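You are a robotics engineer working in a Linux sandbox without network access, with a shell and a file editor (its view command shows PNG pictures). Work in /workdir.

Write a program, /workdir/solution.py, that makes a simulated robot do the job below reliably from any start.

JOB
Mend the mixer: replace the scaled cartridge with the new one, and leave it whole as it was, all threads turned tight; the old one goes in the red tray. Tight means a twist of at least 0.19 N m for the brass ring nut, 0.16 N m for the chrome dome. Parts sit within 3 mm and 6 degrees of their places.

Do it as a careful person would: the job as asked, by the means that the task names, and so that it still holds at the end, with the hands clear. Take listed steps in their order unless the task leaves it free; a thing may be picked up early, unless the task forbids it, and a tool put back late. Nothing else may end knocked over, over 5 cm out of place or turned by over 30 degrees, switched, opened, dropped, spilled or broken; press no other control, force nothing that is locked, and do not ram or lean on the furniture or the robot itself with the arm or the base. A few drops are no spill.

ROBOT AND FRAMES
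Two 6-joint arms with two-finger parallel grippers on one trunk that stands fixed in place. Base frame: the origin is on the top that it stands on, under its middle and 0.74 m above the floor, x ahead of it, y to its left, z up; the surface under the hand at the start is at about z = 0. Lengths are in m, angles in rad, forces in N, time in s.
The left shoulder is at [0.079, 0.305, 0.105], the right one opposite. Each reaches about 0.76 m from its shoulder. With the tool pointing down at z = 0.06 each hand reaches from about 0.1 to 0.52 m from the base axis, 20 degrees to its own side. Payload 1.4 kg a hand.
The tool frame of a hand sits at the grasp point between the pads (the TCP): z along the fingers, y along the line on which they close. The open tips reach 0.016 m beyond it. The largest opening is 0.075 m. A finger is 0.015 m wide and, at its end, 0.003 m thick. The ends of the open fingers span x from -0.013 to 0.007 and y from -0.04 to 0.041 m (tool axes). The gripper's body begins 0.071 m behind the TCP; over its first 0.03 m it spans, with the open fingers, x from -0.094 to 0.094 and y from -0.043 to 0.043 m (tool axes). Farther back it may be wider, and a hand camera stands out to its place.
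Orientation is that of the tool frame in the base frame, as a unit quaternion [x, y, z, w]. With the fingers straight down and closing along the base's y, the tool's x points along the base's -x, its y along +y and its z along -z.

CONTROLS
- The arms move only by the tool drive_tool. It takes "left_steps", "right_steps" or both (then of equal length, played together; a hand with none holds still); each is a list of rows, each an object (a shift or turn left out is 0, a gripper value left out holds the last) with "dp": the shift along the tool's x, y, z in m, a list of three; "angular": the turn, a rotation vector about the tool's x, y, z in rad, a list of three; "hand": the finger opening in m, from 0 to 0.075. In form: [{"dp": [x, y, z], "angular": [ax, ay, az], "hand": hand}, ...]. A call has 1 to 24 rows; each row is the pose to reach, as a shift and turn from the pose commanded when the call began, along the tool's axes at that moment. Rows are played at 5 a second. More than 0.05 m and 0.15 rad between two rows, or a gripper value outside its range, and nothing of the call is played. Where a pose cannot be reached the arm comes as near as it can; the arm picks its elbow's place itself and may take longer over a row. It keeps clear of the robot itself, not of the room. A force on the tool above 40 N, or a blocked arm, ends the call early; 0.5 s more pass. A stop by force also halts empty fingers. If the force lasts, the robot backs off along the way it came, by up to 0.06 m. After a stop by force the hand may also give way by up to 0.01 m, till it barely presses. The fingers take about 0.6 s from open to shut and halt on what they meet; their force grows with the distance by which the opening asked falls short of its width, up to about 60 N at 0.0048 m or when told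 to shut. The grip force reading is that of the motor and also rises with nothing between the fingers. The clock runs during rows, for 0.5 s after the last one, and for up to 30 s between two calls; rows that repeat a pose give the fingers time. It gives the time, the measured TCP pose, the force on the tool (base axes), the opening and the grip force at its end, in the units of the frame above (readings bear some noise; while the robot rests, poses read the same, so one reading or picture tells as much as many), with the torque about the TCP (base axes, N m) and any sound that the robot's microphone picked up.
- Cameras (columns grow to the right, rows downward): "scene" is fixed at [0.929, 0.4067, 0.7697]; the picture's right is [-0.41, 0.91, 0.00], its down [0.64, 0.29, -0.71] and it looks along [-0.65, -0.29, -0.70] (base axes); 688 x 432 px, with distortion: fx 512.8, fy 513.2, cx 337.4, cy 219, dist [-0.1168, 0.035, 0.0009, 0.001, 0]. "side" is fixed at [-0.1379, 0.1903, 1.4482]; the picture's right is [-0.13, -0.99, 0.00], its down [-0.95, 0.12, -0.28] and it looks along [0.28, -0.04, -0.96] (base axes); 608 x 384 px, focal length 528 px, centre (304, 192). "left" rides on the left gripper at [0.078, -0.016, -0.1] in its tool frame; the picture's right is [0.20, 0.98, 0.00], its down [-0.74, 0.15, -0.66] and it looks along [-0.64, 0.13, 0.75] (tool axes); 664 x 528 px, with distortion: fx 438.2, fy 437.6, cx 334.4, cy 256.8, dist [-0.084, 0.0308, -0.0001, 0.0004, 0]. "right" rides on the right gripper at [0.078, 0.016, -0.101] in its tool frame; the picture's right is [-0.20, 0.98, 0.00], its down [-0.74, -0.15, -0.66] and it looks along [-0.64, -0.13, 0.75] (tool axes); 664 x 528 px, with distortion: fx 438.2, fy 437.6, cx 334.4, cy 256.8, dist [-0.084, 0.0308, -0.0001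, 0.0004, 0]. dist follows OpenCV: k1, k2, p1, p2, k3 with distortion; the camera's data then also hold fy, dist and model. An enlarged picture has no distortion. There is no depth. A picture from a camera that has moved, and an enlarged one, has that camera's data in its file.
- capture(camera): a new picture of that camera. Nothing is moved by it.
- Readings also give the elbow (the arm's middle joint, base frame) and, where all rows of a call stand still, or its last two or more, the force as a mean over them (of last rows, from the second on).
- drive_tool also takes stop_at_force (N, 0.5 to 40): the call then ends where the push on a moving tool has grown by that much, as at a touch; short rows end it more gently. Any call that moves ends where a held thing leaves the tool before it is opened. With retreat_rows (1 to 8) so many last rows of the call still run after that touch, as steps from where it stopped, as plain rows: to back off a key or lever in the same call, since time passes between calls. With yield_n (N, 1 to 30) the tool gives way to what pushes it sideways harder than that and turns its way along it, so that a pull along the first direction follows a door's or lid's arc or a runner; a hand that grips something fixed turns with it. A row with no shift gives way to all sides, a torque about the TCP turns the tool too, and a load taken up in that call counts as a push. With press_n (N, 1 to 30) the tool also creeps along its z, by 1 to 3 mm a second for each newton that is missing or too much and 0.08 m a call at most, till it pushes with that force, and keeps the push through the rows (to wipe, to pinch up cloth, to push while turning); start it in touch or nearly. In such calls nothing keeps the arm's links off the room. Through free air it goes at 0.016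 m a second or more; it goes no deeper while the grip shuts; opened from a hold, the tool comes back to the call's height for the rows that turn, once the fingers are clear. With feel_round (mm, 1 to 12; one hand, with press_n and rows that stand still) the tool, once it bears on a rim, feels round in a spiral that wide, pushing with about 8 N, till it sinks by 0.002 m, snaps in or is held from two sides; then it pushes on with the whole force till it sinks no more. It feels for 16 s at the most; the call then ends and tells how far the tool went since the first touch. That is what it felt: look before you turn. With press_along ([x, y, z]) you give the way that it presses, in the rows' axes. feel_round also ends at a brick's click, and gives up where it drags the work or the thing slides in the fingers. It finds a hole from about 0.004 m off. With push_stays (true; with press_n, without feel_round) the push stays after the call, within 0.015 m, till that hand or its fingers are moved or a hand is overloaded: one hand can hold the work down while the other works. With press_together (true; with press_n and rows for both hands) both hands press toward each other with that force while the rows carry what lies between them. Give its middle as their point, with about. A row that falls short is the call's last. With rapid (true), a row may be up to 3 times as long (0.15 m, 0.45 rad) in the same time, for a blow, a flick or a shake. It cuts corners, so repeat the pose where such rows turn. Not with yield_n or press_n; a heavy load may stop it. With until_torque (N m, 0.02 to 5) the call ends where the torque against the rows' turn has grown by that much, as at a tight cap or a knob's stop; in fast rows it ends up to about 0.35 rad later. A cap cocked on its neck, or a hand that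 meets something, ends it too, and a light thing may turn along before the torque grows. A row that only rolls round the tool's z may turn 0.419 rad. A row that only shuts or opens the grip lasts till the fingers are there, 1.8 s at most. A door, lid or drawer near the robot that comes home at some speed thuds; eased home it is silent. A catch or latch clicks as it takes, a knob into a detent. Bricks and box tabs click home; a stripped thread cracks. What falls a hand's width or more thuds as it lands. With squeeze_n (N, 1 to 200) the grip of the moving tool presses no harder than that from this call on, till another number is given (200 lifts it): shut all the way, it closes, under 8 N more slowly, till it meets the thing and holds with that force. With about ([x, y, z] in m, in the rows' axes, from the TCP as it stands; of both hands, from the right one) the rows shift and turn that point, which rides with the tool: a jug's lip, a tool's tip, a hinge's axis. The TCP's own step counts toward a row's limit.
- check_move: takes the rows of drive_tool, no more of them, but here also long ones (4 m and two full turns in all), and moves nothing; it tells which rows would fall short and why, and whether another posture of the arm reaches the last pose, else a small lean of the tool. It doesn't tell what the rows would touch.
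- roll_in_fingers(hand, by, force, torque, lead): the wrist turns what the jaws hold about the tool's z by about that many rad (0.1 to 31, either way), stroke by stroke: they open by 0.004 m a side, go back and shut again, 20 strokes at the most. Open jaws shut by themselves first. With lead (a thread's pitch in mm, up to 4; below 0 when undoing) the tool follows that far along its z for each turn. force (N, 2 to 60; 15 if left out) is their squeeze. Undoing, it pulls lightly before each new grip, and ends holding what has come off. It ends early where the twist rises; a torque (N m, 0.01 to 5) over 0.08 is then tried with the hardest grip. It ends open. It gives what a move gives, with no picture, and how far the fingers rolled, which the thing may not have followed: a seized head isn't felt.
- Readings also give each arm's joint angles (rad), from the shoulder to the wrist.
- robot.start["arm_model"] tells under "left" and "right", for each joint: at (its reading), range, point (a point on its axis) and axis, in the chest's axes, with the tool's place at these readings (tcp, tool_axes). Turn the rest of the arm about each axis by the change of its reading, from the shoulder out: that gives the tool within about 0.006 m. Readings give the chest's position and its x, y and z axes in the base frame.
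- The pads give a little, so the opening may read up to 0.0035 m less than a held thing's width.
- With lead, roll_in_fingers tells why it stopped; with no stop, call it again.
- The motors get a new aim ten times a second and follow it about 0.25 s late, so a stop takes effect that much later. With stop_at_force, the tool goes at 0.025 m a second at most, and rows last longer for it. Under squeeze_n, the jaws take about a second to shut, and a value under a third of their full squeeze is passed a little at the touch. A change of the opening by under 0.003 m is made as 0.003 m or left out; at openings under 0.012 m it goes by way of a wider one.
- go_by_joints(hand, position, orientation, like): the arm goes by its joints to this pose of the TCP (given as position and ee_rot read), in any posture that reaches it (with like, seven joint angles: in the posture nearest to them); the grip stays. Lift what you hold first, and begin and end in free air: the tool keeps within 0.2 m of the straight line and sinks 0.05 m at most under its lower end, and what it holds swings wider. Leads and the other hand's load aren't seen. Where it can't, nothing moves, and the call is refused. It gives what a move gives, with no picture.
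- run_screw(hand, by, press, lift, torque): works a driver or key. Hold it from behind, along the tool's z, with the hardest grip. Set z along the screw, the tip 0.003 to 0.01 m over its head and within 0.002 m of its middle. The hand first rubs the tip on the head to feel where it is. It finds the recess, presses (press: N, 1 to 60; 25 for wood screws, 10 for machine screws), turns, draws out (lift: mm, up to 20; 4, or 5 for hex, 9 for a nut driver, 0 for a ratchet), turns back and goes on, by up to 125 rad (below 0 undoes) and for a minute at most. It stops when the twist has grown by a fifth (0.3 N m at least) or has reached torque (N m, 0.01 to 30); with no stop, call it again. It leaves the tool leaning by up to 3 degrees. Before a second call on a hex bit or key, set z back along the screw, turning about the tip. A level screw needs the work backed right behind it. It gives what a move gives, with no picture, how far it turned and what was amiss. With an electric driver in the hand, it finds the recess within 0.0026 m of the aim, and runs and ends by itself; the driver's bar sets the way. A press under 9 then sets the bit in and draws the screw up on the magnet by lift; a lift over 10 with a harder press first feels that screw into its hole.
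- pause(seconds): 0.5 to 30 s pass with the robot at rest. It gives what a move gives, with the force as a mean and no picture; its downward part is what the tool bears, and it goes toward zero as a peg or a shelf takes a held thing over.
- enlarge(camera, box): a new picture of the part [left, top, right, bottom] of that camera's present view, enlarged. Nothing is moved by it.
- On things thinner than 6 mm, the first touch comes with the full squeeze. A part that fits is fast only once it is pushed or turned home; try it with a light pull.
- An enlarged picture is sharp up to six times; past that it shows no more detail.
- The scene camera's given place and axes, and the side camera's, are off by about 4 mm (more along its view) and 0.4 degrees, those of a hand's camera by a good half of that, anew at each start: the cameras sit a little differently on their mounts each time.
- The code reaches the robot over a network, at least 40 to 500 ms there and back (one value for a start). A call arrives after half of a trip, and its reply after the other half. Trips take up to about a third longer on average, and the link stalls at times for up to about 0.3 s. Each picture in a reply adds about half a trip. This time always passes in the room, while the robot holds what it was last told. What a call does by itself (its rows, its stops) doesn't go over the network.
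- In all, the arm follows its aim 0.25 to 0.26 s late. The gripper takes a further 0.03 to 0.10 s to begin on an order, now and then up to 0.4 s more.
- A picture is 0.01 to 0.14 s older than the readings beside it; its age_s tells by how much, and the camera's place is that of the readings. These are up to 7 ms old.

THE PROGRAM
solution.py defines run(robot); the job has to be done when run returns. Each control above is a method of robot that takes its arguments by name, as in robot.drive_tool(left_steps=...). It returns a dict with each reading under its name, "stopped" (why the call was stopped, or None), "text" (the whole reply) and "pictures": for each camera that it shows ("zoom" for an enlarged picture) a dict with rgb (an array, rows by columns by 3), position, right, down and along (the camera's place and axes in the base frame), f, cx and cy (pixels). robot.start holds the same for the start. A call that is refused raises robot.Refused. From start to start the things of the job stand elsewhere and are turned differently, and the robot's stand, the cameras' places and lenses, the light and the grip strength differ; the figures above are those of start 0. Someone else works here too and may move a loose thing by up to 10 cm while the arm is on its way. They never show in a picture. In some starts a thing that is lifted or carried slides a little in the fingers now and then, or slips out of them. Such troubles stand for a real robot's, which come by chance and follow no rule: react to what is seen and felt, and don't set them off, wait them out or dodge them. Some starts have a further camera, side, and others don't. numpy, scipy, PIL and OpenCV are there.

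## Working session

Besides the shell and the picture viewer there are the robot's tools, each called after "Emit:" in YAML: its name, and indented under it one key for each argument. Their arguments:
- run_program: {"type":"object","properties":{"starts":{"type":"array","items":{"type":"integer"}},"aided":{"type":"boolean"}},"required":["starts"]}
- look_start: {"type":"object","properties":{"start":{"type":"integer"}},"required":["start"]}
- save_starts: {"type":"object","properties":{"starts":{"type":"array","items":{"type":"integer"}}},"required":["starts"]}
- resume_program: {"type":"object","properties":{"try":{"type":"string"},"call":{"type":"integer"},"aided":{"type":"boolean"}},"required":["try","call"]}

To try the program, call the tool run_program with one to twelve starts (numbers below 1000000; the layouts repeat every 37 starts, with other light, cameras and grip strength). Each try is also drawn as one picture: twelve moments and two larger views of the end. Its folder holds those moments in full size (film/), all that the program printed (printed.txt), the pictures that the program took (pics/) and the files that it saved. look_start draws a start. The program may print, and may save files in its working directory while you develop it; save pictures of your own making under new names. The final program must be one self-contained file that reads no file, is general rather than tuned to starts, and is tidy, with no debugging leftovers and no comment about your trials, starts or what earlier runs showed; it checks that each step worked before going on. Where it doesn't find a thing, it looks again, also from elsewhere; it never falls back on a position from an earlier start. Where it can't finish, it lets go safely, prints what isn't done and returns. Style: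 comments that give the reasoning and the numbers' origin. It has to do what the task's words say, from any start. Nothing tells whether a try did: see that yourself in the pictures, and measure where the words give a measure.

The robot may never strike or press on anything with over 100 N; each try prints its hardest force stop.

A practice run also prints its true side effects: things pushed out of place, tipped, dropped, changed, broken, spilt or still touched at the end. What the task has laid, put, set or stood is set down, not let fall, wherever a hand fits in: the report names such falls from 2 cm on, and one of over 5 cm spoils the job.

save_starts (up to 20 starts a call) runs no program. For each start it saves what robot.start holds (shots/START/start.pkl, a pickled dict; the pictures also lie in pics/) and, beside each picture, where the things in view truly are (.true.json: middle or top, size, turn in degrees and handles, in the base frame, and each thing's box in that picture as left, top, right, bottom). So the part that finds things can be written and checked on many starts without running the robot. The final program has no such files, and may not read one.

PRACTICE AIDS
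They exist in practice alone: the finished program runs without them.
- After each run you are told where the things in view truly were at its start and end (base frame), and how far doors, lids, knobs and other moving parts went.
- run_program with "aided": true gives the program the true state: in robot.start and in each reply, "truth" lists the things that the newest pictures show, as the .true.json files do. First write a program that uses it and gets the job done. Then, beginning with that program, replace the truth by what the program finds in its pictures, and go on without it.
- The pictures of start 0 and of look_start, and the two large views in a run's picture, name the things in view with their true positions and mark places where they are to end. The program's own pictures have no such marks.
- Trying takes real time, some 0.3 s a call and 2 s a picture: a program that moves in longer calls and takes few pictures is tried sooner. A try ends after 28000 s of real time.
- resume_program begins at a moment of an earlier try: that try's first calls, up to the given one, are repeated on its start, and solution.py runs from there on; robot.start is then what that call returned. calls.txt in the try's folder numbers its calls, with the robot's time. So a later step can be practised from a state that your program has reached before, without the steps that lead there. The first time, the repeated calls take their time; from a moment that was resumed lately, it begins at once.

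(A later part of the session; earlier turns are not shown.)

```bash
cd /workdir && cat src/p5*.py
```

```text
# ---------------------------------------------------------------------------- the bench

PAD = np.array([0.0, 0.0, 8 * MM])      # the point between the pads that is put on a part's axis
CIRCLE = np.radians(np.arange(0, 360, 15))
QUARTERS = CIRCLE[::6]
# How a part can rest other than upright: on its side, or upside down.  The small angles are
# those by which it tips till its flange and its body, or its cap and its handle, both bear.
TOPPLED = {'cartridge': [turn([0, math.pi / 2, 0])],
           'nut': [turn([0, math.pi / 2 + 0.12, 0]), turn([0, math.pi, 0])],
           'dome': [turn([0, math.pi / 2, 0]), turn([0, math.pi, 0])],
           'lever': [turn([0, math.pi + 0.06, 0]),
                     *[turn([0, 0.13, 0]) @ turn([side * math.pi / 2, 0, 0]) for side in (-1, 1)]]}
# Heights of a part's bottom, in mm: where it can first catch on the mixer as it comes down,
# and where it comes to rest; for the nut and the dome that is on the start of the thread.
CATCHES = {'cartridge': 118.0, 'nut': 133.5, 'dome': 130.0, 'lever': 149.5}
RESTS = {'cartridge': 76.5, 'nut': 117.5, 'dome': 120.0, 'lever': 136.0}
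SURE = 0.4      # a part that is there has 0.45 to 0.75 of its edges borne out, chance gives 0.35


class Part(Thing):
    """A part of the mixer: its width where it is gripped, and how low the finger tips may go."""

    def __init__(self, name, kind, width, tips, colour=None):
        super().__init__(name, ROUND_CARTRIDGE if kind == 'cartridge' else assembly(kind))
        self.kind, self.width, self.tips, self.colour = kind, width * MM, tips * MM, colour
        self.round = kind in ('dome', 'nut')
        self.centre = self.shape.corners[:, 2].max() / 2 * UP
        self.keyed = True       # whether its turn about its own axis is known

    @property
    def upright(self):
        return self.pose.tilt < 0.6

    @property
    def middle(self):
        return self.pose(self.centre)

    def width_at(self, grip):
        """What the fingers shut on; a cartridge may be held by its body, its neck or its stem."""
        if self.kind != 'cartridge':
            return self.width
        height = grip(PAD)[2]
        return 35 * MM if height < 36 * MM else 24 * MM if height < 57 * MM else self.width

    def opening(self, grip):
        """How far the fingers open for a grip: wide, but no wider than needed round a lying part."""
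        askew = abs(grip.R[2, 1])
        return min(OPEN, self.width_at(grip) + (26 * MM if self.upright else 13 * MM + 24 * MM * askew))

    def rested(self, R):
        """The pose so turned in which it touches the plane z = 0, its middle over the origin."""
        return Pose([*-(R @ self.centre)[:2], -(self.shape.corners @ R[2]).min()], R)

    def resting(self, rotations):
        """Its poses at rest with these rotations, and with every yaw that makes a difference."""
        return [standing((0, 0, 0), yaw) @ self.rested(R) for R in rotations
                for yaw in (CIRCLE if self.kind == 'lever' or abs(R[2, 2]) < 0.9 else [0])]

    def trust(self, views, pose, share):
        """The share of edges borne out, raised or lowered by whether the part's colour shows."""
        if self.colour is None:
            return share
        inside = pose(0.75 * self.shape.probes + 0.25 * self.centre)
        hits = np.concatenate([view.sample(view.colours[self.colour], view.project(inside))[view.sees(inside)]
                               for view in views])
        return share + np.interp(hits.sum() / (len(hits) + 1), [0.1, 0.35], [-0.2, 0.1])


def flank(view, place, side):
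    """How far, in mm, the outline of the new cartridge standing there reaches to that side."""
    red, _, blue = view.tones.transpose(2, 0, 1)
    radii = np.arange(15.5, 22, 0.25)
    points = place + (radii[:, None, None] * heading(side) + np.arange(8, 33)[:, None] * UP) * MM
    drops = -np.gradient(view.sample(blue - red, view.project(points)).mean(1))[None]
    return best_peaks(radii, drops, (drops > 0.4 * drops.max()) * radii)[0][0]


class Bench:
    """Finds the things on the table, and keeps track of them."""

    def __init__(self, arm):
        self.arm = arm
        self.foot = arm.kin.points[0] * [1, 1, 0]
        self.mixer, self.tray = Thing('mixer', assembly('mixer')), Thing('red tray', TRAY)
        self.lever = Part('lever', 'lever', 44.5, 4.5)
        self.dome = Part('chrome dome', 'dome', 46, 3.5)
        self.nut = Part('ring nut', 'nut', 35.8, 8.5, 'brass')
        self.old = Part('scaled cartridge', 'cartridge', 9, 58.5)
        self.new = Part('new cartridge', 'cartridge', 9, 58.5, 'blue')
        self.mounted = [self.old, self.nut, self.dome, self.lever]
        self.held, self.grip = None, None       # the grip is the tool's pose in the part's frame
        self.lost = None                        # a part whose pose is only a guess
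        self.board = None

    def things(self, *but):
        """All that is known to stand about."""
        every = self.mixer, self.tray, self.lever, self.dome, self.nut, self.old, self.new
        return [thing for thing in every if thing.pose and thing is not self.held
                and all(thing.name != other.name for other in but)]

    def load(self, tool):
        """The held part, as a list of none or one thing, when the tool has this pose."""
        return [Thing('load', self.held.shape, tool @ self.grip.inv())] if self.held else []

    def lowest(self, tool):
        hand = Thing('hand', hand_shape(round(self.arm.width / MM), True), tool)
        return min(thing.heights[0] for thing in [hand, *self.load(tool)])

    def ceiling(self):
        """The height above which the hand is clear; a generous one while the mixer's top is unknown."""
        if self.mixer.pose is None or self.lost:
            return 0.22 if self.mixer.pose is None else 0.205
        return max(thing.heights[1] for thing in self.things()) + 15 * MM

    def level(self, points):
        """Height of the surface under each point."""
        def within(thing, size):
            return (np.abs(thing.pose.inv()(points)[:, :2]) < np.array(size) / 2).all(1)
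        return np.select([within(self.mixer, PLATE_SIZE), within(self.tray, TRAY_SIZE), self.board.covers(points)],
                         [PLATE_TOP, TRAY_FLOOR, BOARD_TOP], 0.0)

    def seat(self, part):
        return self.mixer.pose.raised(SEATS[part.kind] * MM)

    # ------------------------------------------------------------------------ looking about

    def look_over(self, middle, reach, count, seed=0):
        """Pictures that between them cover a patch of the table.  The hand must be aloft.

        It stays within 0.3 m of its foot, for tall things may stand behind the board.
        """
        arm, floor = self.arm, self.ceiling() + 10 * MM
        cells = middle * [1, 1, 0] + level_shifts(reach, reach / 7)
        cells = cells[[gap(c, middle) < reach and gap(c, self.foot) > 0.07 and c[0] > self.foot[0] for c in cells]]
        spread = math.atan2(reach, gap(middle, self.foot))
        choice = sum((postures(arm, arm.bearing(middle) + a * spread, 900, seed) for a in (-1, 0, 1)), [])
        choice, shown = foresee(arm, choice, cells, lambda tool: 0.14 < gap(tool.p, self.foot) < 0.3
                                and floor < self.lowest(tool) < floor + 0.03 + reach / 2)
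        return [self.look_from(q) for q in tour(arm.q, covering(choice, shown, count))]

    def look_from(self, q):
        self.arm.swing(q)
        return self.arm.look()

    def survey(self):
        """Calibrate the camera and the arm, and find the board, the mixer and the tray."""
        arm, views = self.arm, []
        middle = self.foot + 0.24 * heading(0)
        for seed in range(3):
            views += self.look_over(middle, 0.3 + 0.05 * seed, 4, seed)
            fit_mount(arm, views)
            pose, score = (plan := Plan(views, middle, 0.6, BOARD_TOP)).rectangle(
                1.1 * plan.share('green') - 0.1, BOARD_SIZE)
            if score > 0.45:
                break
        else:
            raise GiveUp('the green board is not to be seen')
        self.board = Landmark(BOARD_SIZE, BOARD_TOP, True, pose)
        calibrate(arm, views, [self.board], (150, 150, 80, 40, 20, 8))
        plate = self.find_plate(views)
        marks = plate(np.r_[box((-0.08, 0.08), (-0.06, 0.06), (PLATE_TOP,)), [0.163 * UP]])
        choice, shown = foresee(arm, postures(arm, arm.bearing(plate.p), 7000, 0), marks, lambda tool: (
            0.215 < tool.p[2] < 0.3 and 0.14 < gap(tool.p, self.foot) < gap(plate.p, self.foot) + 0.03), 12)
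        views += [self.look_from(q) for q in tour(arm.q, spread_out(choice[shown.sum(1) >= 4], 12))]
        calibrate(arm, views, [self.board], (100, 50, 20, 8))
        self.find_mixer(views)
        plate = Landmark(PLATE_SIZE, PLATE_TOP, False, standing(self.mixer.pose.p * [1, 1, 0], self.mixer.pose.yaw))
        # What stands on the plate hides some of its edges, and the plate some of the board's.
        bulk = Shape(*SOLIDS['mixer'][1:], box((-78, 78), (-58, 58), (10, 16)))
        others = [Thing('bulk', bulk, plate.pose), *self.mounted]
        if calibrate(arm, views, [self.board, plate], (14, 8, 4, 3, 2.5), others) < 0.5:
            raise GiveUp('the arm cannot be calibrated: the pictures do not agree')
        self.move_mixer(plate.pose)
        self.find_tray(views)
        self.new.keyed = False
        for _, pose in self.search(self.new, views, middle, 0.35)[:1]:
            self.new.pose = pose

    def find_plate(self, views):
        """The mixer's base plate shows as a gap in the board's green."""
        plan = Plan(views, self.board.pose.p, 0.35, BOARD_TOP)
        bare = np.clip(1 - 3 * plan.share('green') - 3 * plan.share('red'), -1, 1)
        pose, score = plan.rectangle(bare * self.board.covers(plan.cells, -5 * MM), PLATE_SIZE)
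        if score < 0.3:
            raise GiveUp('the mixer is not to be seen on the board')
        return pose

    def stack(self):
        """The mixer with all that is on it, as one shape."""
        return assembly('mixer', *[part.kind for part in self.mounted])

    def find_mixer(self, views):
        """The plate gives the mixer's place, and the spout which way it faces."""
        plate = self.find_plate(views)
        poses = [plate.turned(yaw * UP) for yaw in np.radians([-3, 0, 3, 177, 180, 183])]
        pose = scan(views[-6:], self.stack(), poses, level_shifts(18 * MM, 3 * MM), 3 * MM)[0][1]
        self.move_mixer(refine(views[-6:], self.stack(), pose, level_freedom(5 * MM, 1 * MM, 0.05))[0])

    def move_mixer(self, pose):
        """Take the mixer to stand upright, with its rim where this pose has it."""
        rim = SEATS['dome'] * MM * UP
        self.mixer.pose = standing(pose(rim) - rim, pose.yaw)
        for part in self.mounted:
            part.pose = self.seat(part)

    def find_tray(self, views):
        for seed in range(3):
            plan = Plan(views, self.board.pose.p, 0.5, TRAY_RIM)
            self.tray.pose, score = plan.rectangle(2 * plan.share('red') - 1, TRAY_SIZE)
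            if score > 0.75:
                return
            seen = score > 0.2
            views = self.look_over(self.tray.pose.p if seen else self.board.pose.p, 0.12 if seen else 0.4, 4, seed)
        raise GiveUp('the red tray is not to be seen')

    def room_for(self, part, pose):
        """How far a part in this pose would be from all other things."""
        return min(Thing(part.name, part.shape, pose).distance(thing) for thing in self.things(part))

    def sift(self, part, found):
        """Refine the best of some (score, pose, views); returns (trust, pose), the best first."""
        others, fits, kept = self.things(part), [], []
        for _, pose, views in sorted(found, key=lambda entry: -entry[0])[:6]:
            if self.rests(part, pose):
                fit, share = refine(views, part.shape, pose, level_freedom(4 * MM, 1 * MM, 0.15), others)
                fits.append((part.trust(views, fit, share), fit))
            if np.ptp(self.level(pose(part.shape.corners))) > 0 or self.room_for(part, pose) < 5 * MM:
                # It may lean on something.  With more freedom chance does better, so this counts less.
                fit, share = refine(views, part.shape, pose, np.diag([4 * MM] * 3 + [0.15] * 3), others,
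                                    np.array([4, 3, 2, 1.5, 0.8, 0.8]) * MM)
                fits.append((part.trust(views, fit, share - 0.07), fit))
        for trust, pose in sorted(fits, key=lambda entry: -entry[0]):
            if trust > SURE - 0.05 and all(gap(pose(part.centre), other(part.centre)) > 0.03 for _, other in kept):
                kept.append((trust, pose))
        return kept

    def search(self, part, views, middle, reach):
        """Where in the pictures a part seems to rest, somewhere about there."""
        plan = Plan(views, middle, reach, 20 * MM)
        likely = plan.share(part.colour) > 0.5 if part.colour else plan.share('green') < 0.55
        cells = plan.cells[likely & plan.seen.any(0)]
        cells = np.concatenate([cells + [x, y, 0] for x in (0, 2 * MM) for y in (0, 2 * MM)])
        cells[:, 2] = self.level(cells)
        tiles, others, found = np.round(cells[:, :2] / 0.06), self.things(part), []
        ways = part.resting([np.eye(3), *TOPPLED[part.kind]])
        for tile in np.unique(tiles, axis=0):
            inside = cells[(tiles == tile).all(1)]
            centre = inside.mean(0)
            near = sorted((view for view in views if self.shown(view, centre[None] + 20 * MM * UP, part)[0]),
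                          key=lambda view: np.linalg.norm(view.camera.p - centre))[:3]
            if near:
                poses = [pose.shifted(centre) for pose in ways]
                found += [(*entry, near) for entry in scan(near, part.shape, poses, inside - centre, 2 * MM, others)[:3]]
        return self.sift(part, [entry for entry in found if self.room_for(part, entry[1]) > -4 * MM])

    def search_top(self, part, views):
        """Where in the pictures a part seems to have caught on top of the mixer."""
        tilts = [np.zeros(3)] + [tilt * heading(yaw) for tilt in (0.2, 0.4) for yaw in CIRCLE[::3]]
        yaws = np.arange(-0.6, 0.61, 0.15) if part is self.lever else [0]
        poses = [self.mixer.pose.raised(height * MM).turned(yaw * UP) for yaw in yaws
                 for height in np.arange(RESTS[part.kind] + 2, CATCHES[part.kind] + 7, 7)]
        poses = [pose.turned(tilt, pose(part.centre)) for pose in poses for tilt in tilts]
        steps = np.arange(-4, 5) * 2 * MM
        found = scan(views, part.shape, poses, grid(steps, steps, steps[3:6]), 2 * MM, self.things(part))
        return self.sift(part, [(*entry, views) for entry in found])

    # ------------------------------------------------------------------------ looking closely

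    def rests(self, part, pose):
        """Whether a part in this pose lies on the surface in one of the ways in which it can rest."""
        lowest = pose(part.shape.corners)[:, 2].min() - self.level(pose(part.centre)[None])[0]
        ups = [R[2] for R in (np.eye(3), *TOPPLED[part.kind])]
        if part.kind == 'lever':
            return abs(lowest) < 6 * MM and any(up @ pose.R[2] > math.cos(0.1) for up in ups)
        return abs(lowest) < 6 * MM and any(abs(math.acos(up[2]) - pose.tilt) < 0.1 for up in ups)

    def measure(self, part, view):
        """Update a loose part's pose from a close picture; False if it is not there."""
        others, pose = self.things(part), part.pose
        freedom = level_freedom(3 * MM, 0.7 * MM, 0.06)
        if self.rests(part, pose):
            pose = pose.raised(self.level(part.middle[None])[0] - part.heights[0])
        else:
            freedom[3:5, 3:5] = 0.05 * np.eye(2)
        turns = [-0.12, -0.06, 0, 0.06, 0.12]
        if abs(pose.R[2, 2]) > 0.9 and part is not self.lever:
            turns, freedom[5] = [0], 0.0
        poses = [pose.turned(yaw * UP, part.middle) for yaw in turns]
        pose = scan([view], part.shape, poses, level_shifts(9 * MM, 1.5 * MM), 1.5 * MM, others)[0][1]
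        pose, share = refine([view], part.shape, pose, freedom, others)
        if part.trust([view], pose, share) > SURE:
            part.pose = pose
        return part.pose is pose

    def measure_mixer(self, view):
        """Update the mixer's pose, as seen from near where the hand is to work; False if it is gone."""
        others = self.load(view.tool) + self.things(self.mixer, *self.mounted)
        pose = standing(self.mixer.pose.p * [1, 1, 0], self.mixer.pose.yaw)
        pose = scan([view], self.stack(), [pose], level_shifts(6 * MM, 1.5 * MM), 1.5 * MM, others)[0][1]
        pose, share = refine([view], self.stack(), pose, level_freedom(3 * MM, 1 * MM, 0.01), others)
        if share > 0.3:
            self.move_mixer(pose)
        return share > 0.3

    def measure_held(self, view):
        """Update the grip.  Between flat pads a part can only slide in their plane, or spin."""
        shape, guess = self.held.shape, view.tool @ self.grip.inv()
        (x, y, z), pad, still = view.tool.R.T, view.tool(PAD), np.zeros(3)
        freedom = np.array([2 * MM * np.r_[x, still], 0.4 * MM * np.r_[y, still], 1.5 * MM * np.r_[z, still],
                            0.015 * np.r_[np.cross(y, guess.p - pad), y],
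                            0.03 * (self.held is self.lever) * np.r_[still, guess.R[:, 2]]])
        pose, share = refine([view], shape, guess, freedom)
        poses = [guess.turned(pitch * y, pad) for pitch in np.arange(-0.48, 0.5, 0.06)]
        shifts = level_shifts(12 * MM, 1.5 * MM) @ np.array([x, z, y])
        slid, slid_share = refine([view], shape, scan([view], shape, poses, shifts, 1.5 * MM)[0][1], 2 * freedom)
        self.grip = (slid if slid_share > share + 0.06 else pose).inv() @ view.tool
        return max(share, slid_share) > 0.3

    def measure_stem(self, part, view):
        """Find an upright cartridge's turn, up to a quarter, from its square stem."""
        poses = [standing(part.pose.p, part.pose.yaw + yaw) for yaw in np.radians(np.arange(-44, 46, 2))]
        shifts = level_shifts(2 * MM, 0.5 * MM)
        stem = scan([view], Shape(STEM), poses, shifts, 0.5 * MM, self.things(part))[0][1]
        part.pose = standing(part.pose.p, stem.yaw)

    def shown(self, view, points, *but):
        """Which points the picture shows, past the hand, its load and the things about."""
        shown = view.sees(points, 3, 4 * MM)
        for thing in self.load(view.tool) + self.things(*but):
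            shown &= ~thing.hides(view.camera.p, points, 5 * MM)
        return shown

    def is_clear(self, view, spot):
        """Whether the picture shows nothing but the board round a spot, as far as it shows it."""
        cells = spot + level_shifts(25 * MM, 5 * MM)
        cells = cells[self.shown(view, cells)]
        return view.sample(view.colours['green'], view.project(cells)).sum() >= 0.9 * len(cells)

    def tray_stayed(self, view):
        """Whether the picture shows red where the tray should be, and none just round it."""
        local = level_shifts(0.12, 4 * MM) + BOARD_TOP * UP
        cells, eye = self.tray.pose(local), self.tray.pose.inv()(view.camera.p)
        inner, edge, outer = (TRAY_HULL.hides(eye, local, grown * MM) for grown in (-6, 6, 25))
        shown, red = self.shown(view, cells, self.tray), view.sample(view.colours['red'], view.project(cells)) > 0
        return all(right[shown & zone].sum() > 0.92 * (shown & zone).sum()
                   for right, zone in ((red, inner), (~red, outer & ~edge)))
```

```bash
cd /workdir && sed -n 1,360p src/p6*.py
```

```text
# ---------------------------------------------------------------------------- the job

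HOVER = 0.05            # how far above a grip the hand stops to look
LEAD = 1.5 * MM         # pitch of both threads
STROKE = 1.6            # a stroke turns the hand this far to each side of the arm's bearing
WAIST = {'cartridge': 16.0, 'nut': 5.0, 'dome': 4.0, 'lever': 9.0}   # mm up a toppled part's axis
TURNS = {'nut': 3.0, 'dome': 1.5}
TIGHT = {'nut': 0.19, 'dome': 0.16}


def hold(point, yaw, lean):
    """The tool pose that has the pads on a point."""
    tool = pointing_down(point, yaw, lean)
    return tool.shifted(-tool.R @ PAD)


def tips_below(lean):
    """How far the finger tips reach below the pads' middle."""
    return (TIP - PAD[2]) * math.cos(lean) + 6.5 * MM * abs(math.sin(lean))


def upright_hold(part, yaw, lean, higher=0.0):
    """The hold on an upright part that takes the finger tips as low as they may go."""
    return part.pose @ hold((part.tips + higher + tips_below(lean)) * UP, yaw - part.pose.yaw, lean)


def best_of(options, merit):
    """The best option, by a merit of up to 1; the longer the search, the less will do."""
    best = 0.0, None
    for tried, option in enumerate(options):
        best = max(best, (merit(option), option), key=lambda entry: entry[0])
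        if best[0] >= max(0.95 - tried / 200, 0.01):
            break
    return best[1]


class Job(Bench):
    """Takes the mixer apart and puts it together again."""

    def __init__(self, arm):
        super().__init__(arm)
        self.done = []

    # ------------------------------------------------------------------------ getting about

    def aloft(self, tool):
        """A pose above this one, not too near the arm's foot, from which the hand can swing."""
        outward = max(0.0, 0.18 - gap(tool.p, self.foot))
        tool = tool.shifted(outward * heading(self.arm.bearing(tool.p)))
        for _ in range(3):
            tool = self.arm.leaned(tool.raised(max(0.0, self.ceiling() - self.lowest(tool))))
        return tool

    def rise(self):
        arm = self.arm
        if gap(arm.pose.p, self.foot) < 0.18 and self.lowest(arm.pose) < HOVER / 2:
            arm.move(arm.pose.raised(HOVER))
        if self.lowest(arm.pose) < self.ceiling() - 5 * MM:
            arm.move(self.aloft(arm.pose))

    def travel(self, tool):
        """Up, across and down again to a pose in free air."""
        self.rise()
        q = self.arm.joints_for(self.aloft(tool))
        if q is None:
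            raise Mishap('a place is out of reach')
        self.arm.swing(q)
        self.arm.move(tool)

    def leeway(self, tool, opening, obstacles):
        """How well a pose suits the arm: 1 with room to spare all round, 0 or less if not at all."""
        q = self.arm.joints_for(tool)
        if q is None or self.arm.kin.room(q).min() < self.arm.SPARE - 0.01:
            return -1.0
        hand = Thing('hand', hand_shape(round(opening / MM), True), tool)
        points = tool(hand.shape.probes)
        # The finger tips may come close to the surface; the rest of the hand should not.
        heights = points[:, 2] - self.level(points) + 10 * MM * (hand.shape.probes[:, 2] > -45 * MM)
        clearance = min(heights.min(), self.arm.clearance(q, tool, hand.shape) - 6 * MM,
                        *[hand.distance(thing) for thing in obstacles])
        # Nothing is known of what stands behind the board, so the hand rather keeps out of there.
        across = self.board.pose.R[:, 1] * np.sign((self.board.pose.p - self.foot) @ self.board.pose.R[:, 1])
        beyond = ((points - self.board.pose.p) @ across).max() - BOARD_SIZE[1] / 2
        return min(1.0, clearance / (12 * MM), np.delete(self.arm.kin.room(q), self.arm.PITCH).min() / 0.25,
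                   np.interp(beyond, [0.02, 0.1], [1, 0.1]))

    def way_up(self, tool):
        """Poses along the way from a hold up to where the hand can swing."""
        hover = self.arm.leaned(tool.raised(HOVER))
        aloft = self.aloft(hover)
        return [tool, tool.toward(hover, 0.5), *[self.arm.leaned(hover.toward(aloft, k / 3)) for k in range(4)]]

    def access(self, tool, part, opening=None):
        """The least leeway on the way down to a hold on a part."""
        obstacles = self.things(part, *[self.mixer, *self.mounted] * (part in self.mounted))
        opening = opening or part.opening(self.grip if part is self.held else part.pose.inv() @ tool)
        leeway = self.leeway(tool, opening, obstacles)
        if leeway <= 0:
            return leeway
        return min(leeway, *[self.leeway(pose, opening, obstacles) for pose in self.way_up(tool)[1:]])

    def is_allowed(self, tool):
        """Near the foot, the controller has the last word on whether the hand may go down."""
        return gap(tool.p, self.foot) > 0.22 or self.arm.allows(*self.way_up(tool)[::-1])

    # ------------------------------------------------------------------------ choosing grips

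    def holds(self, part):
        """The ways to grip a part where it is, the better ones first."""
        bearing = self.arm.bearing(part.pose.p)
        sides = {'lever': [0, math.pi], 'cartridge': QUARTERS}.get(part.kind, CIRCLE)
        yaws = sorted(part.pose.yaw + np.array(sides), key=lambda yaw: abs(wrap(yaw - bearing)))
        if part.upright:
            return [upright_hold(part, yaw, lean, higher) for higher in (0, 4 * MM)
                    for lean in (0.35, 0.5, 0.2, 0, -0.2) for yaw in yaws]
        axis = part.pose.R[:, 2]
        waist = part.pose(WAIST[part.kind] * MM * UP)
        if axis[2] < -0.8:
            return [hold(waist, yaw, lean) for lean in (0.85, 0.35, 0, -0.3) for yaw in yaws]
        # In a tight spot the hand may come askew and tilted; the pads then square the part up.
        return [hold(waist, math.atan2(-axis[1], -axis[0]) + end + askew, lean).turned(tilt * axis, waist)
                for askew in (0, 0.25, -0.25, 0.42, -0.42) for tilt in (0, 0.28, -0.28)
                for lean in (0, 0.38, -0.3) for end in (0, math.pi)]

    def home(self, part, grip):
        """Where a part so gripped would sit in the mixer; a round one is turned to suit the arm."""
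        seat = self.seat(part)
        if part.round:
            yaw = (seat @ grip @ pointing_down((0, 0, 0), 0).inv()).yaw
            seat = seat.turned((self.arm.bearing(seat.p) - yaw) * UP)
        return seat

    def entry(self, part, grip):
        """The tool pose that holds a part upright, just above all that is on the mixer."""
        seat = self.home(part, grip)
        top = max(thing.heights[1] for thing in [self.mixer, *self.mounted] if thing is not part)
        return seat.raised(top + 6 * MM - seat.p[2]) @ grip

    def suits_mixer(self, part, grip):
        """Whether a part can be fitted, or taken off, with this grip."""
        home = self.home(part, grip) @ grip
        hand = Thing('hand', hand_shape(round(part.width / MM)), home)
        return (grip.R[2, 2] < -0.8 and part.width_at(grip) == part.width
                and min(self.arm.room(self.entry(part, grip)), self.arm.room(home)) > self.arm.SPARE
                and all(hand.distance(thing) > 0 for thing in [self.mixer, *self.mounted] if thing is not part))

    def useful_holds(self, part):
        """The holds that get a part into the mixer, or turn it a quarter of the way to upright."""
        axis = part.pose.R[:, 2]
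        if part.upright:
            return (tool for tool in self.holds(part) if self.suits_mixer(part, part.pose.inv() @ tool))
        if axis[2] < -0.8:
            return (tool for tool in self.holds(part) if tool.R[2, 2] > -0.7)
        # Slanting by 45 degrees from its top end, a grip suits both ways of resting.
        point, lean = (50 * MM, 0.8) if part.kind == 'cartridge' else (14 * MM, 0.87)
        return iter([hold(part.pose(point * UP), math.atan2(-axis[1], -axis[0]), lean)])

    def best_hold(self, part):
        def merit(tool):
            access = self.access(tool, part)
            return access if access > 0 and self.is_allowed(tool) else 0.0
        return best_of(self.useful_holds(part), merit) or best_of(self.holds(part), merit)

    def attitude(self):
        """How the held part is best set down: as near upright as the hand can follow it.

        From 0.16 rad off it settles by itself.  The fingers go on closing level.
        """
        grip, hand = self.grip, hand_shape(round(self.arm.width / MM), True)
        bulk = hand.corners[hand.corners[:, 2] < -45 * MM]
        for tilt in (0, 0.08, 0.16, math.pi / 2, math.pi / 2 + 0.1, math.pi):
            pose = min((self.held.rested(turn(way * tilt * grip.R[:, 1])) for way in (1, -1)),
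                       key=lambda pose: (pose @ grip).R[2, 2])
            if (pose @ grip)(bulk)[:, 2].min() > 7 * MM:
                break
        return pose

    def turns_at(self, spot):
        """Poses for the held part at a spot, those first that are easiest on the wrist."""
        attitude = self.attitude()
        poses = [standing(spot, yaw) @ attitude for yaw in CIRCLE]
        return sorted(poses, key=lambda pose: -self.arm.room(pose @ self.grip))

    def spots(self, avoid):
        """Free places on the board; first those with most room, near the mixer and at an easy reach."""
        reach = np.array(BOARD_SIZE) / 2 - 40 * MM
        cells = self.board.pose(grid(np.linspace(-1, 1, 19) * reach[0], np.linspace(-1, 1, 7) * reach[1], [BOARD_TOP]))
        taken = np.concatenate([thing.pose(thing.shape.probes) for thing in self.things()] + [np.reshape(avoid, (-1, 3))])
        room = np.linalg.norm((cells[:, None] - taken)[..., :2], axis=2).min(1)
        cost = [0.5 * gap(cell, self.mixer.pose.p) + abs(gap(cell, self.foot) - 0.27) for cell in cells]
        order = np.argsort(cost - 3 * np.minimum(room, 0.08))
        return cells[order][room[order] > 45 * MM]

    def parking(self, avoid):
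        """A free pose on the board for the held part, from which it can be taken on with ease."""
        part = self.held

        def merit(pose):
            there = copy.copy(part)
            there.pose = pose
            room = self.room_for(part, pose) / (45 * MM)
            if room < 0.4 or (now := self.access(pose @ self.grip, part)) <= 0:
                return 0.0
            later = next(self.useful_holds(there), None)
            return min(room, now, max(0.05, self.access(later, there) if later else 0))
        pose = best_of((pose for spot in self.spots(avoid) for pose in self.turns_at(spot)[:12]), merit)
        if pose is None:
            raise GiveUp(f'there is no free place for the {part.name}')
        return pose

    # ------------------------------------------------------------------------ picking and placing

    def close_on(self, part, width, squeeze=200):
        """Shut the fingers; the pads give a little, so the opening may read a little low."""
        if not -4 * MM < self.arm.fingers(0, squeeze) - width < 4 * MM:
            raise Mishap(f'the fingers missed the {part.name}')
        self.held_width = self.arm.width

    def take(self, part, grip):
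        """Note a part as held.  The pads have centred it, and turned its axis into their plane."""
        pose, pad = grip.inv(), grip.inv()(grip(PAD) * UP)
        axis = pose.R[:, 2]
        pose = pose.turned(math.asin(axis[1]) * unit(np.cross([0, 1, 0], axis)), pad).shifted([0, -pad[1], 0])
        self.held, self.grip, self.lost = part, pose.inv(), None
        if part in self.mounted:
            self.mounted.remove(part)

    def mount(self, part):
        """Note a part as being on the mixer."""
        self.mounted.append(part)
        part.pose, self.lost = self.seat(part), None

    def holding(self):
        return self.held is not None and self.arm.width > self.held_width - 5 * MM

    def let_go(self):
        part, arm = self.held, self.arm
        part.pose = arm.pose @ self.grip.inv()
        arm.ease()
        self.held = None
        arm.fingers(part.opening(self.grip))

    def still_holding(self):
        if not self.holding():
            raise Mishap(f'the {self.held.name} slipped out of the fingers')

    def look_at_held(self):
        self.still_holding()
        view = self.arm.look()
        if not self.measure_held(view):
            raise Mishap(f'the {self.held.name} is not in the fingers as it should be')
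        return view

    def pick(self, part, tool):
        """Grip a loose part and lift it; False if it is not where it was taken to be."""
        arm, grip = self.arm, part.pose.inv() @ tool
        self.rise()
        arm.fingers(part.opening(grip))
        self.travel(tool.raised(HOVER))
        if not self.measure(part, arm.look()):
            return False
        tool = part.pose @ grip
        arm.move(tool.raised(25 * MM))
        arm.settle(tool, 1 * MM)
        try:
            self.close_on(part, part.width_at(grip))
        except Mishap:
            arm.fingers(part.opening(grip))
            return False
        grip = part.pose.inv() @ arm.pose
        if part.round and self.is_on_top(part.pose.p) and not self.comes_free():
            self.mount(part)
            raise Mishap(f'the {part.name} is caught on its thread')
        self.take(part, grip)
        arm.move(arm.pose.raised(HOVER), step=0.015)
        return True

    def set_down(self, pose, free=8 * MM):
        """Lower the held part from its hover till it bears on the surface, and let go."""
        part = self.held
        self.arm.move((pose @ self.grip).raised(free), step=0.015)
        self.arm.press((pose @ self.grip).raised(-2 * MM), 3 * MM)
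        self.still_holding()
        self.let_go()
        part.pose = standing(pose(part.centre) * [1, 1, 0] + (pose(part.shape.corners)[:, 2].min()) * UP,
                             pose.yaw) if pose.tilt < 0.2 else pose
        self.arm.move(self.arm.pose.raised(HOVER), step=0.015)

    def park(self):
        """Set the held part down on a free place on the board."""
        part, taken = self.held, []
        for _ in range(5):
            pose = self.parking(taken)
            spot = pose(part.centre) * [1, 1, 0] + BOARD_TOP * UP
            if self.is_allowed(pose @ self.grip):
                self.travel((pose @ self.grip).raised(HOVER))
                self.still_holding()
                view = self.arm.look()
                known = self.measure_held(view)
                if self.is_clear(view, spot) or not known:
                    # Where it sits oddly in the fingers, the surface is felt for all the way.
                    return self.set_down(pose, 8 * MM if known else HOVER)
            taken.append(spot)
        raise GiveUp('the board is too crowded')

    def inspect(self, part, yaws, side=None):
        """An enlarged picture of an upright cartridge, with the hand turned to one of these yaws.

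        If a side is given, the camera looks past it, along the tangent.  None if there is no room.
        """
        arm = self.arm
        for yaw in sorted(yaws, key=lambda yaw: abs(wrap(yaw - arm.bearing(part.pose.p)))):
            tool = arm.leaned(pointing_down(part.pose.p + 0.02 * heading(yaw) + 0.115 * UP, yaw))
            if side is not None:
                beside = ((tool @ arm.mount).p - part.pose.p) @ heading(side)
                tool = tool.shifted((17.5 * MM - beside) * heading(side))
            if self.access(tool, part, OPEN) > 0:
                self.travel(tool)
                return arm.look(part.pose(45 * MM * UP), 40 * MM)
        return None

    def read_key(self, part):
        """Find how a standing cartridge is turned; False if it is no longer where it was.

        The rib is square to the stem, and seen side-on it widens the outline from 17.5 to 19.5 mm.
        """
        self.rise()
        self.arm.fingers(OPEN)
        view = self.inspect(part, CIRCLE)
        if view is None:
            return True
        if not self.measure(part, view):
            return False
        self.measure_stem(part, view)
        sides, unseen = part.pose.yaw + QUARTERS, []
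        for side in sorted(sides, key=lambda side: -abs(math.sin(side - self.arm.bearing(part.pose.p)))):
            view = self.inspect(part, [side - math.pi / 2, side + math.pi / 2], side)
            if view is None:
                unseen.append(side)
                continue
            if not self.measure(part, view):
                return False
            self.measure_stem(part, view)
            if flank(view, part.pose.p, side) > 18.5:
                unseen = [side]
                break
        if len(unseen) == 1:
            # The rib is a quarter turn from the cartridge's +x.
            quarters = round(wrap(unseen[0] - part.pose.yaw) / (math.pi / 2)) - 1
            part.pose, part.keyed = part.pose.turned(quarters * math.pi / 2 * UP), True
        return True

    def is_on_top(self, point):
        return gap(point, self.mixer.pose.p) < 0.06 and point[2] > 0.07

    def sightings(self, part):
        """Poses at which a part may be: where it was, then by searches farther and farther afield."""
        arm = self.arm
```

```bash
cd /workdir && sed -n 360,700p src/p6*.py
```

```text
        arm = self.arm
        if part.pose and part is not self.lost:
            yield part.pose
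        self.lost, near = part, part.middle if part.pose else self.board.pose.p
        rounds = [(near, 0.13), (near, 0.2), (self.board.pose.p, 0.38)] * 2
        for seed, (middle, reach) in enumerate(rounds):
            self.rise()
            arm.fingers(OPEN)
            found = self.search(part, self.look_over(middle, reach, round(2 + 10 * reach), seed), middle, reach)
            if self.is_on_top(near):
                found += self.search_top(part, self.look_round(self.mixer.pose.p + 0.135 * UP))
            if part is self.new:
                part.keyed = False
            for _, pose in sorted(found, key=lambda entry: -entry[0])[:2]:
                yield pose

    def look_round(self, point):
        """Pictures of a point from three sides, from as near as the hand may come."""
        arm, views = self.arm, []
        for yaw in arm.bearing(point) + np.array([-1.0, 0.0, 1.0]):
            self.travel(self.aloft(pointing_down(point - 0.03 * heading(yaw), yaw, 0.3)))
            views.append(arm.look())
        return views

    def pick_up(self, part):
        """Get a loose part into the hand from wherever it is, with the most useful grip there is."""
        for part.pose in self.sightings(part):
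            if part.keyed or not (part.upright and self.rests(part, part.pose)) or self.read_key(part):
                tool = self.best_hold(part)
                if tool and self.pick(part, tool):
                    return
        raise GiveUp(f'the {part.name} is nowhere to be found where the hand can get at it')

    def fetch(self, part):
        """Get a part into the hand with a grip that suits the mixer, setting it down between grips."""
        for _ in range(6):
            if not self.held:
                self.pick_up(part)
            if part.keyed and self.suits_mixer(part, self.grip):
                return
            self.park()
        raise GiveUp(f'the {part.name} cannot be got into the hand the right way')

    # ------------------------------------------------------------------------ threads

    def round_axis(self, part, bottom, yaw):
        """The upright hold on a threaded part whose bottom is at this height on the mixer."""
        height = bottom + part.tips + TIP
        return pointing_down(self.mixer.pose.p + height * UP, self.arm.bearing(self.mixer.pose.p) + yaw)

    def stroke(self, part, bottom, start, end, **options):
        """Turn the hand about the mixer's axis, following the thread; returns the yaw reached."""
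        def path(share):
            turned = share * (end - start)
            return self.round_axis(part, bottom + LEAD * turned / (2 * math.pi), start + turned)
        self.arm.follow(path, (0.04, 0.135), **options)
        return self.hand_yaw()

    def hand_yaw(self):
        x = self.arm.pose.R[:, 0]
        return wrap(math.atan2(-x[1], -x[0]) - self.arm.bearing(self.mixer.pose.p))

    def regrip(self, part, bottom, yaw):
        """Open the fingers and swing them back round the part."""
        arm = self.arm
        if arm.width < part.width + 10 * MM:
            arm.fingers(part.width + 16 * MM)
        start = self.hand_yaw()
        arm.arrived(arm.follow(lambda share: self.round_axis(part, bottom, start + share * (yaw - start)),
                               (0.04, 0.38), rest=2, rapid=True))
        if arm.pose.offset(self.round_axis(part, bottom, yaw))[0] > 1.5 * MM:
            arm.settle(self.round_axis(part, bottom, yaw), 1.5 * MM)

    def comes_free(self):
        """Pull lightly: 6 mm of pull moves a free part that far, one still on its thread 1 mm."""
        arm = self.arm
        before, start = arm.pose.p[2], arm.goal
        arm.push(start.raised(6 * MM))
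        if arm.pose.p[2] - before > 3 * MM:
            return True
        arm.push(start, rest=1)
        return False

    def unscrew(self, part):
        arm, seat = self.arm, SEATS[part.kind] * MM
        arm.move(self.round_axis(part, seat + 0.03, self.hand_yaw()))
        arm.move(self.round_axis(part, seat, self.hand_yaw()), step=0.01)
        turned = 0.0
        while turned < TURNS[part.kind] + 3:
            bottom = min(seat + turned * LEAD, RESTS[part.kind] * MM)
            self.regrip(part, bottom, -STROKE)
            self.close_on(part, part.width, 40 if turned else 200)
            reached = self.stroke(part, bottom + 0.5 * MM, -STROKE, STROKE)
            turned += max(reached + STROKE, 0.5) / (2 * math.pi)
            part.pose = self.mixer.pose.raised(RESTS[part.kind] * MM)
            grip = part.pose.inv() @ arm.pose
            if turned > TURNS[part.kind] and self.comes_free():
                arm.fingers(0)
                return self.take(part, grip)
        raise Mishap(f'the {part.name} does not come off its thread')

    def twist(self, part, bottom):
        """Turn on in small steps with the hardest grip; returns the most twist that was felt.

        The wrist's own friction is in the reading, so it is first read with open fingers.
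        """
        arm, yaw, most = self.arm, 0.5, 0.0
        self.regrip(part, bottom, yaw + 0.3)
        self.stroke(part, bottom, yaw + 0.3, yaw, rest=2)
        idle = arm.torque[2]
        self.close_on(part, part.width)
        for _ in range(28):
            yaw -= 0.025
            arm.push(self.round_axis(part, bottom - 0.5 * MM, yaw), rest=1)
            most = max(most, arm.torque[2] - idle)
            if most > TIGHT[part.kind] + 0.17:
                break
        arm.ease()
        return most

    def screw_on(self, part):
        """Run a part that rests on its thread's start down, and tighten it."""
        arm, seat, turned = self.arm, SEATS[part.kind] * MM, 0.0
        arm.move(self.round_axis(part, RESTS[part.kind] * MM, self.hand_yaw()), step=0.005)
        while turned < TURNS[part.kind] + 3:
            bottom = max(RESTS[part.kind] * MM - turned * LEAD, seat)
            self.regrip(part, bottom, STROKE)
            self.close_on(part, part.width, 40)
            reached = self.stroke(part, bottom - 1 * MM, STROKE, -STROKE, until_torque=0.22)
            turned += max(STROKE - reached, 0.5) / (2 * math.pi)
            if arm.stopped and self.twist(part, bottom) > TIGHT[part.kind] + 0.08:
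                if turned < TURNS[part.kind] - 0.75:
                    raise Mishap(f'the {part.name} is tight before it is home')
                return arm.fingers(part.width + 16 * MM)
        raise Mishap(f'the {part.name} does not get tight')

    # ------------------------------------------------------------------------ taking apart

    def look_at_mixer(self, tool):
        """Measure the mixer from a pose near this one; find it anew if someone has moved it."""
        for _ in range(3):
            target = self.mixer.pose
            self.travel(self.vantage(tool))
            view = self.look_at_held() if self.held else self.arm.look()
            if self.measure_mixer(view):
                return view
            self.rise()
            self.find_mixer(self.look_over(self.mixer.pose.p, 0.18, 4))
            tool = self.mixer.pose @ target.inv() @ tool
        raise GiveUp('the mixer is not to be seen clearly')

    def vantage(self, tool):
        """A pose above and a little beside this one, from which the most of the mixer's top shows."""
        view = View(self.arm.robot.start['pictures'][self.arm.side], self.arm)
        top = assembly(self.mounted[-1].kind) if self.mounted else Shape(lathe((23, 110), (23, 118)))
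        pose = self.mounted[-1].pose if self.mounted else self.mixer.pose

        def shown(candidate):
            view.tool = candidate
            return len(expected_edges(view, top, pose, self.load(candidate), 3)[0])
        shifts = [reach * heading(yaw) for reach in (0.015, 0.035) for yaw in CIRCLE[::3]]
        return max((self.aloft(tool.shifted(shift)) for shift in shifts), key=shown)

    def pull_off(self, part, grip):
        """Grip a push-fitted part and draw it straight up."""
        arm = self.arm
        tool = part.pose @ grip
        arm.move(tool.raised(0.03))
        arm.settle(tool, 1 * MM)
        self.close_on(part, part.width)
        self.take(part, part.pose.inv() @ arm.pose)
        arm.arrived(arm.push(arm.goal.raised(self.entry(part, self.grip).p[2] - arm.goal.p[2]), 4 * MM))

    def take_off(self, part):
        """Get a part off the mixer and into the hand."""
        arm = self.arm
        tool = self.best_hold(part)
        if tool is None:
            raise GiveUp('the mixer stands where the hand cannot work on it')
        grip = part.pose.inv() @ tool
        self.rise()
        arm.fingers(part.opening(grip))
        self.look_at_mixer(tool)
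        arm.move(self.aloft(part.pose @ grip))
        if part.round:
            self.unscrew(part)
            arm.move(arm.pose.raised(self.entry(part, self.grip).p[2] - arm.pose.p[2]), step=0.008)
        else:
            self.pull_off(part, grip)
        self.still_holding()

    def discard(self):
        """Set the held cartridge down in the middle of the tray."""
        part, moved = self.held, True
        for seed in range(4):
            poses = self.turns_at(self.tray.pose.p + TRAY_FLOOR * UP)
            pose = best_of(poses, lambda pose: self.access(pose @ self.grip, part))
            if pose is None:
                raise GiveUp('the tray is out of reach')
            self.travel((pose @ self.grip).raised(HOVER))
            if self.tray_stayed(self.look_at_held()) or not moved:
                return self.set_down(pose)
            self.rise()
            before = self.tray.pose.p
            self.find_tray(self.look_over(before, 0.16, 3, seed))
            moved = gap(before, self.tray.pose.p) > 10 * MM
        raise GiveUp('the tray is never where it was seen')

    def remove(self, part):
        if part in self.mounted:
            self.take_off(part)
        else:
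            self.pick_up(part)
        if part is self.old:
            self.discard()
        else:
            self.park()

    # ------------------------------------------------------------------------ putting together

    def slide_on(self, part):
        """Lower the held part onto the mixer, as far as it goes with a light push."""
        arm = self.arm
        self.look_at_mixer(self.entry(part, self.grip))
        seat = self.home(part, self.grip)
        arm.move(self.entry(part, self.grip).raised(4 * MM), step=0.015)
        arm.settle(self.entry(part, self.grip), 1 * MM)
        deep = 97.0 if part.kind == 'cartridge' else RESTS[part.kind]
        for x, y, yaw in [(0, 0, 0), (2, 0, 0), (-2, 0, 0), (0, 2, 0), (0, -2, 0), (0, 0, 0.06), (0, 0, -0.06)]:
            tool = seat.turned(yaw * UP).shifted([x * MM, y * MM, 0]) @ self.grip
            arm.settle(tool.raised((CATCHES[part.kind] + 4 - SEATS[part.kind]) * MM))
            short = arm.press(arm.goal.raised((deep - CATCHES[part.kind] - 6) * MM), 6 * MM)
            self.still_holding()
            if short < 7.5 * MM:
                return
            arm.ease()
        raise Mishap(f'the {part.name} does not go on')

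    def thumb_down(self):
        """Press on the lever's cap with the shut finger tips, till it snaps home."""
        arm = self.arm
        arm.move(arm.pose.raised(35 * MM), step=0.015)
        arm.fingers(0)
        cap = self.seat(self.lever)(27.5 * MM * UP)
        tool = arm.leaned(pointing_down(cap + 0.025 * UP, self.arm.bearing(cap), 0.3))
        tool = tool.shifted(cap - tool([3 * MM, 0, TIP]))
        arm.settle(tool.raised(5 * MM))
        arm.press(arm.goal.raised(-22 * MM), 14 * MM, 2 * MM)
        arm.ease()

    def press_home(self, part):
        """Press a push fit 13 mm past its seat: 35 N at most, and the arm is 9 mm short if it is home."""
        arm = self.arm
        home = self.home(part, self.grip) @ self.grip
        short = arm.press(arm.goal.raised(home.p[2] - arm.goal.p[2] - 13 * MM), 12 * MM, 2 * MM)
        self.still_holding()
        if part is self.new and short > 12 * MM:
            raise Mishap(f'the {part.name} does not go home')

    def fit(self, part):
        arm = self.arm
        if part in self.mounted:
            self.take_off(part)
        self.fetch(part)
        self.slide_on(part)
        if not part.round and 'snap' not in arm.heard:
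            self.press_home(part)
        self.let_go()
        self.mount(part)
        if part.round:
            self.screw_on(part)
        if part is self.lever and 'snap' not in arm.heard:
            self.thumb_down()
        arm.move(arm.pose.raised(0.03), step=0.01)
        if part is self.lever:
            self.look_at_mixer(arm.pose)

    # ------------------------------------------------------------------------ the whole job

    def recover(self):
        """After a mishap, get the hand empty and clear, so that the next try starts afresh."""
        arm, part = self.arm, self.held
        arm.ease()
        if self.holding():
            if self.is_on_top(arm.pose.p):
                arm.push(arm.pose.raised(max(0.0, self.entry(part, self.grip).p[2] - arm.pose.p[2])), 4 * MM)
            if part is self.new:
                part.keyed = False
            self.park()
        elif part:
            part.pose, self.held, self.lost = arm.pose @ self.grip.inv(), None, part
            arm.move(arm.pose.raised(0.03), step=0.01)
        else:
            arm.fingers(min(OPEN, arm.width + 20 * MM))
        self.rise()

    def persist(self, step, part):
        for attempt in range(6):
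            try:
                if attempt:
                    self.recover()
                return step(part)
            except Mishap as mishap:
                print(f'Trying again: {mishap}.')
        raise GiveUp(f'the {part.name} gave trouble time and again')

    def mend(self):
        arm = self.arm
        if self.board is None:
            arm.move(arm.pose.raised(15 * MM))
            arm.move(arm.pose.raised(0.25 - arm.pose.p[2]))
            self.survey()
        steps = [(self.remove, part) for part in (self.lever, self.dome, self.nut, self.old)]
        steps += [(self.fit, part) for part in (self.new, self.nut, self.dome, self.lever)]
        for step, part in steps[len(self.done):]:
            self.persist(step, part)
            self.done.append(part.name)


def run(robot):
    Job(Arm(robot, 'left')).mend()
```

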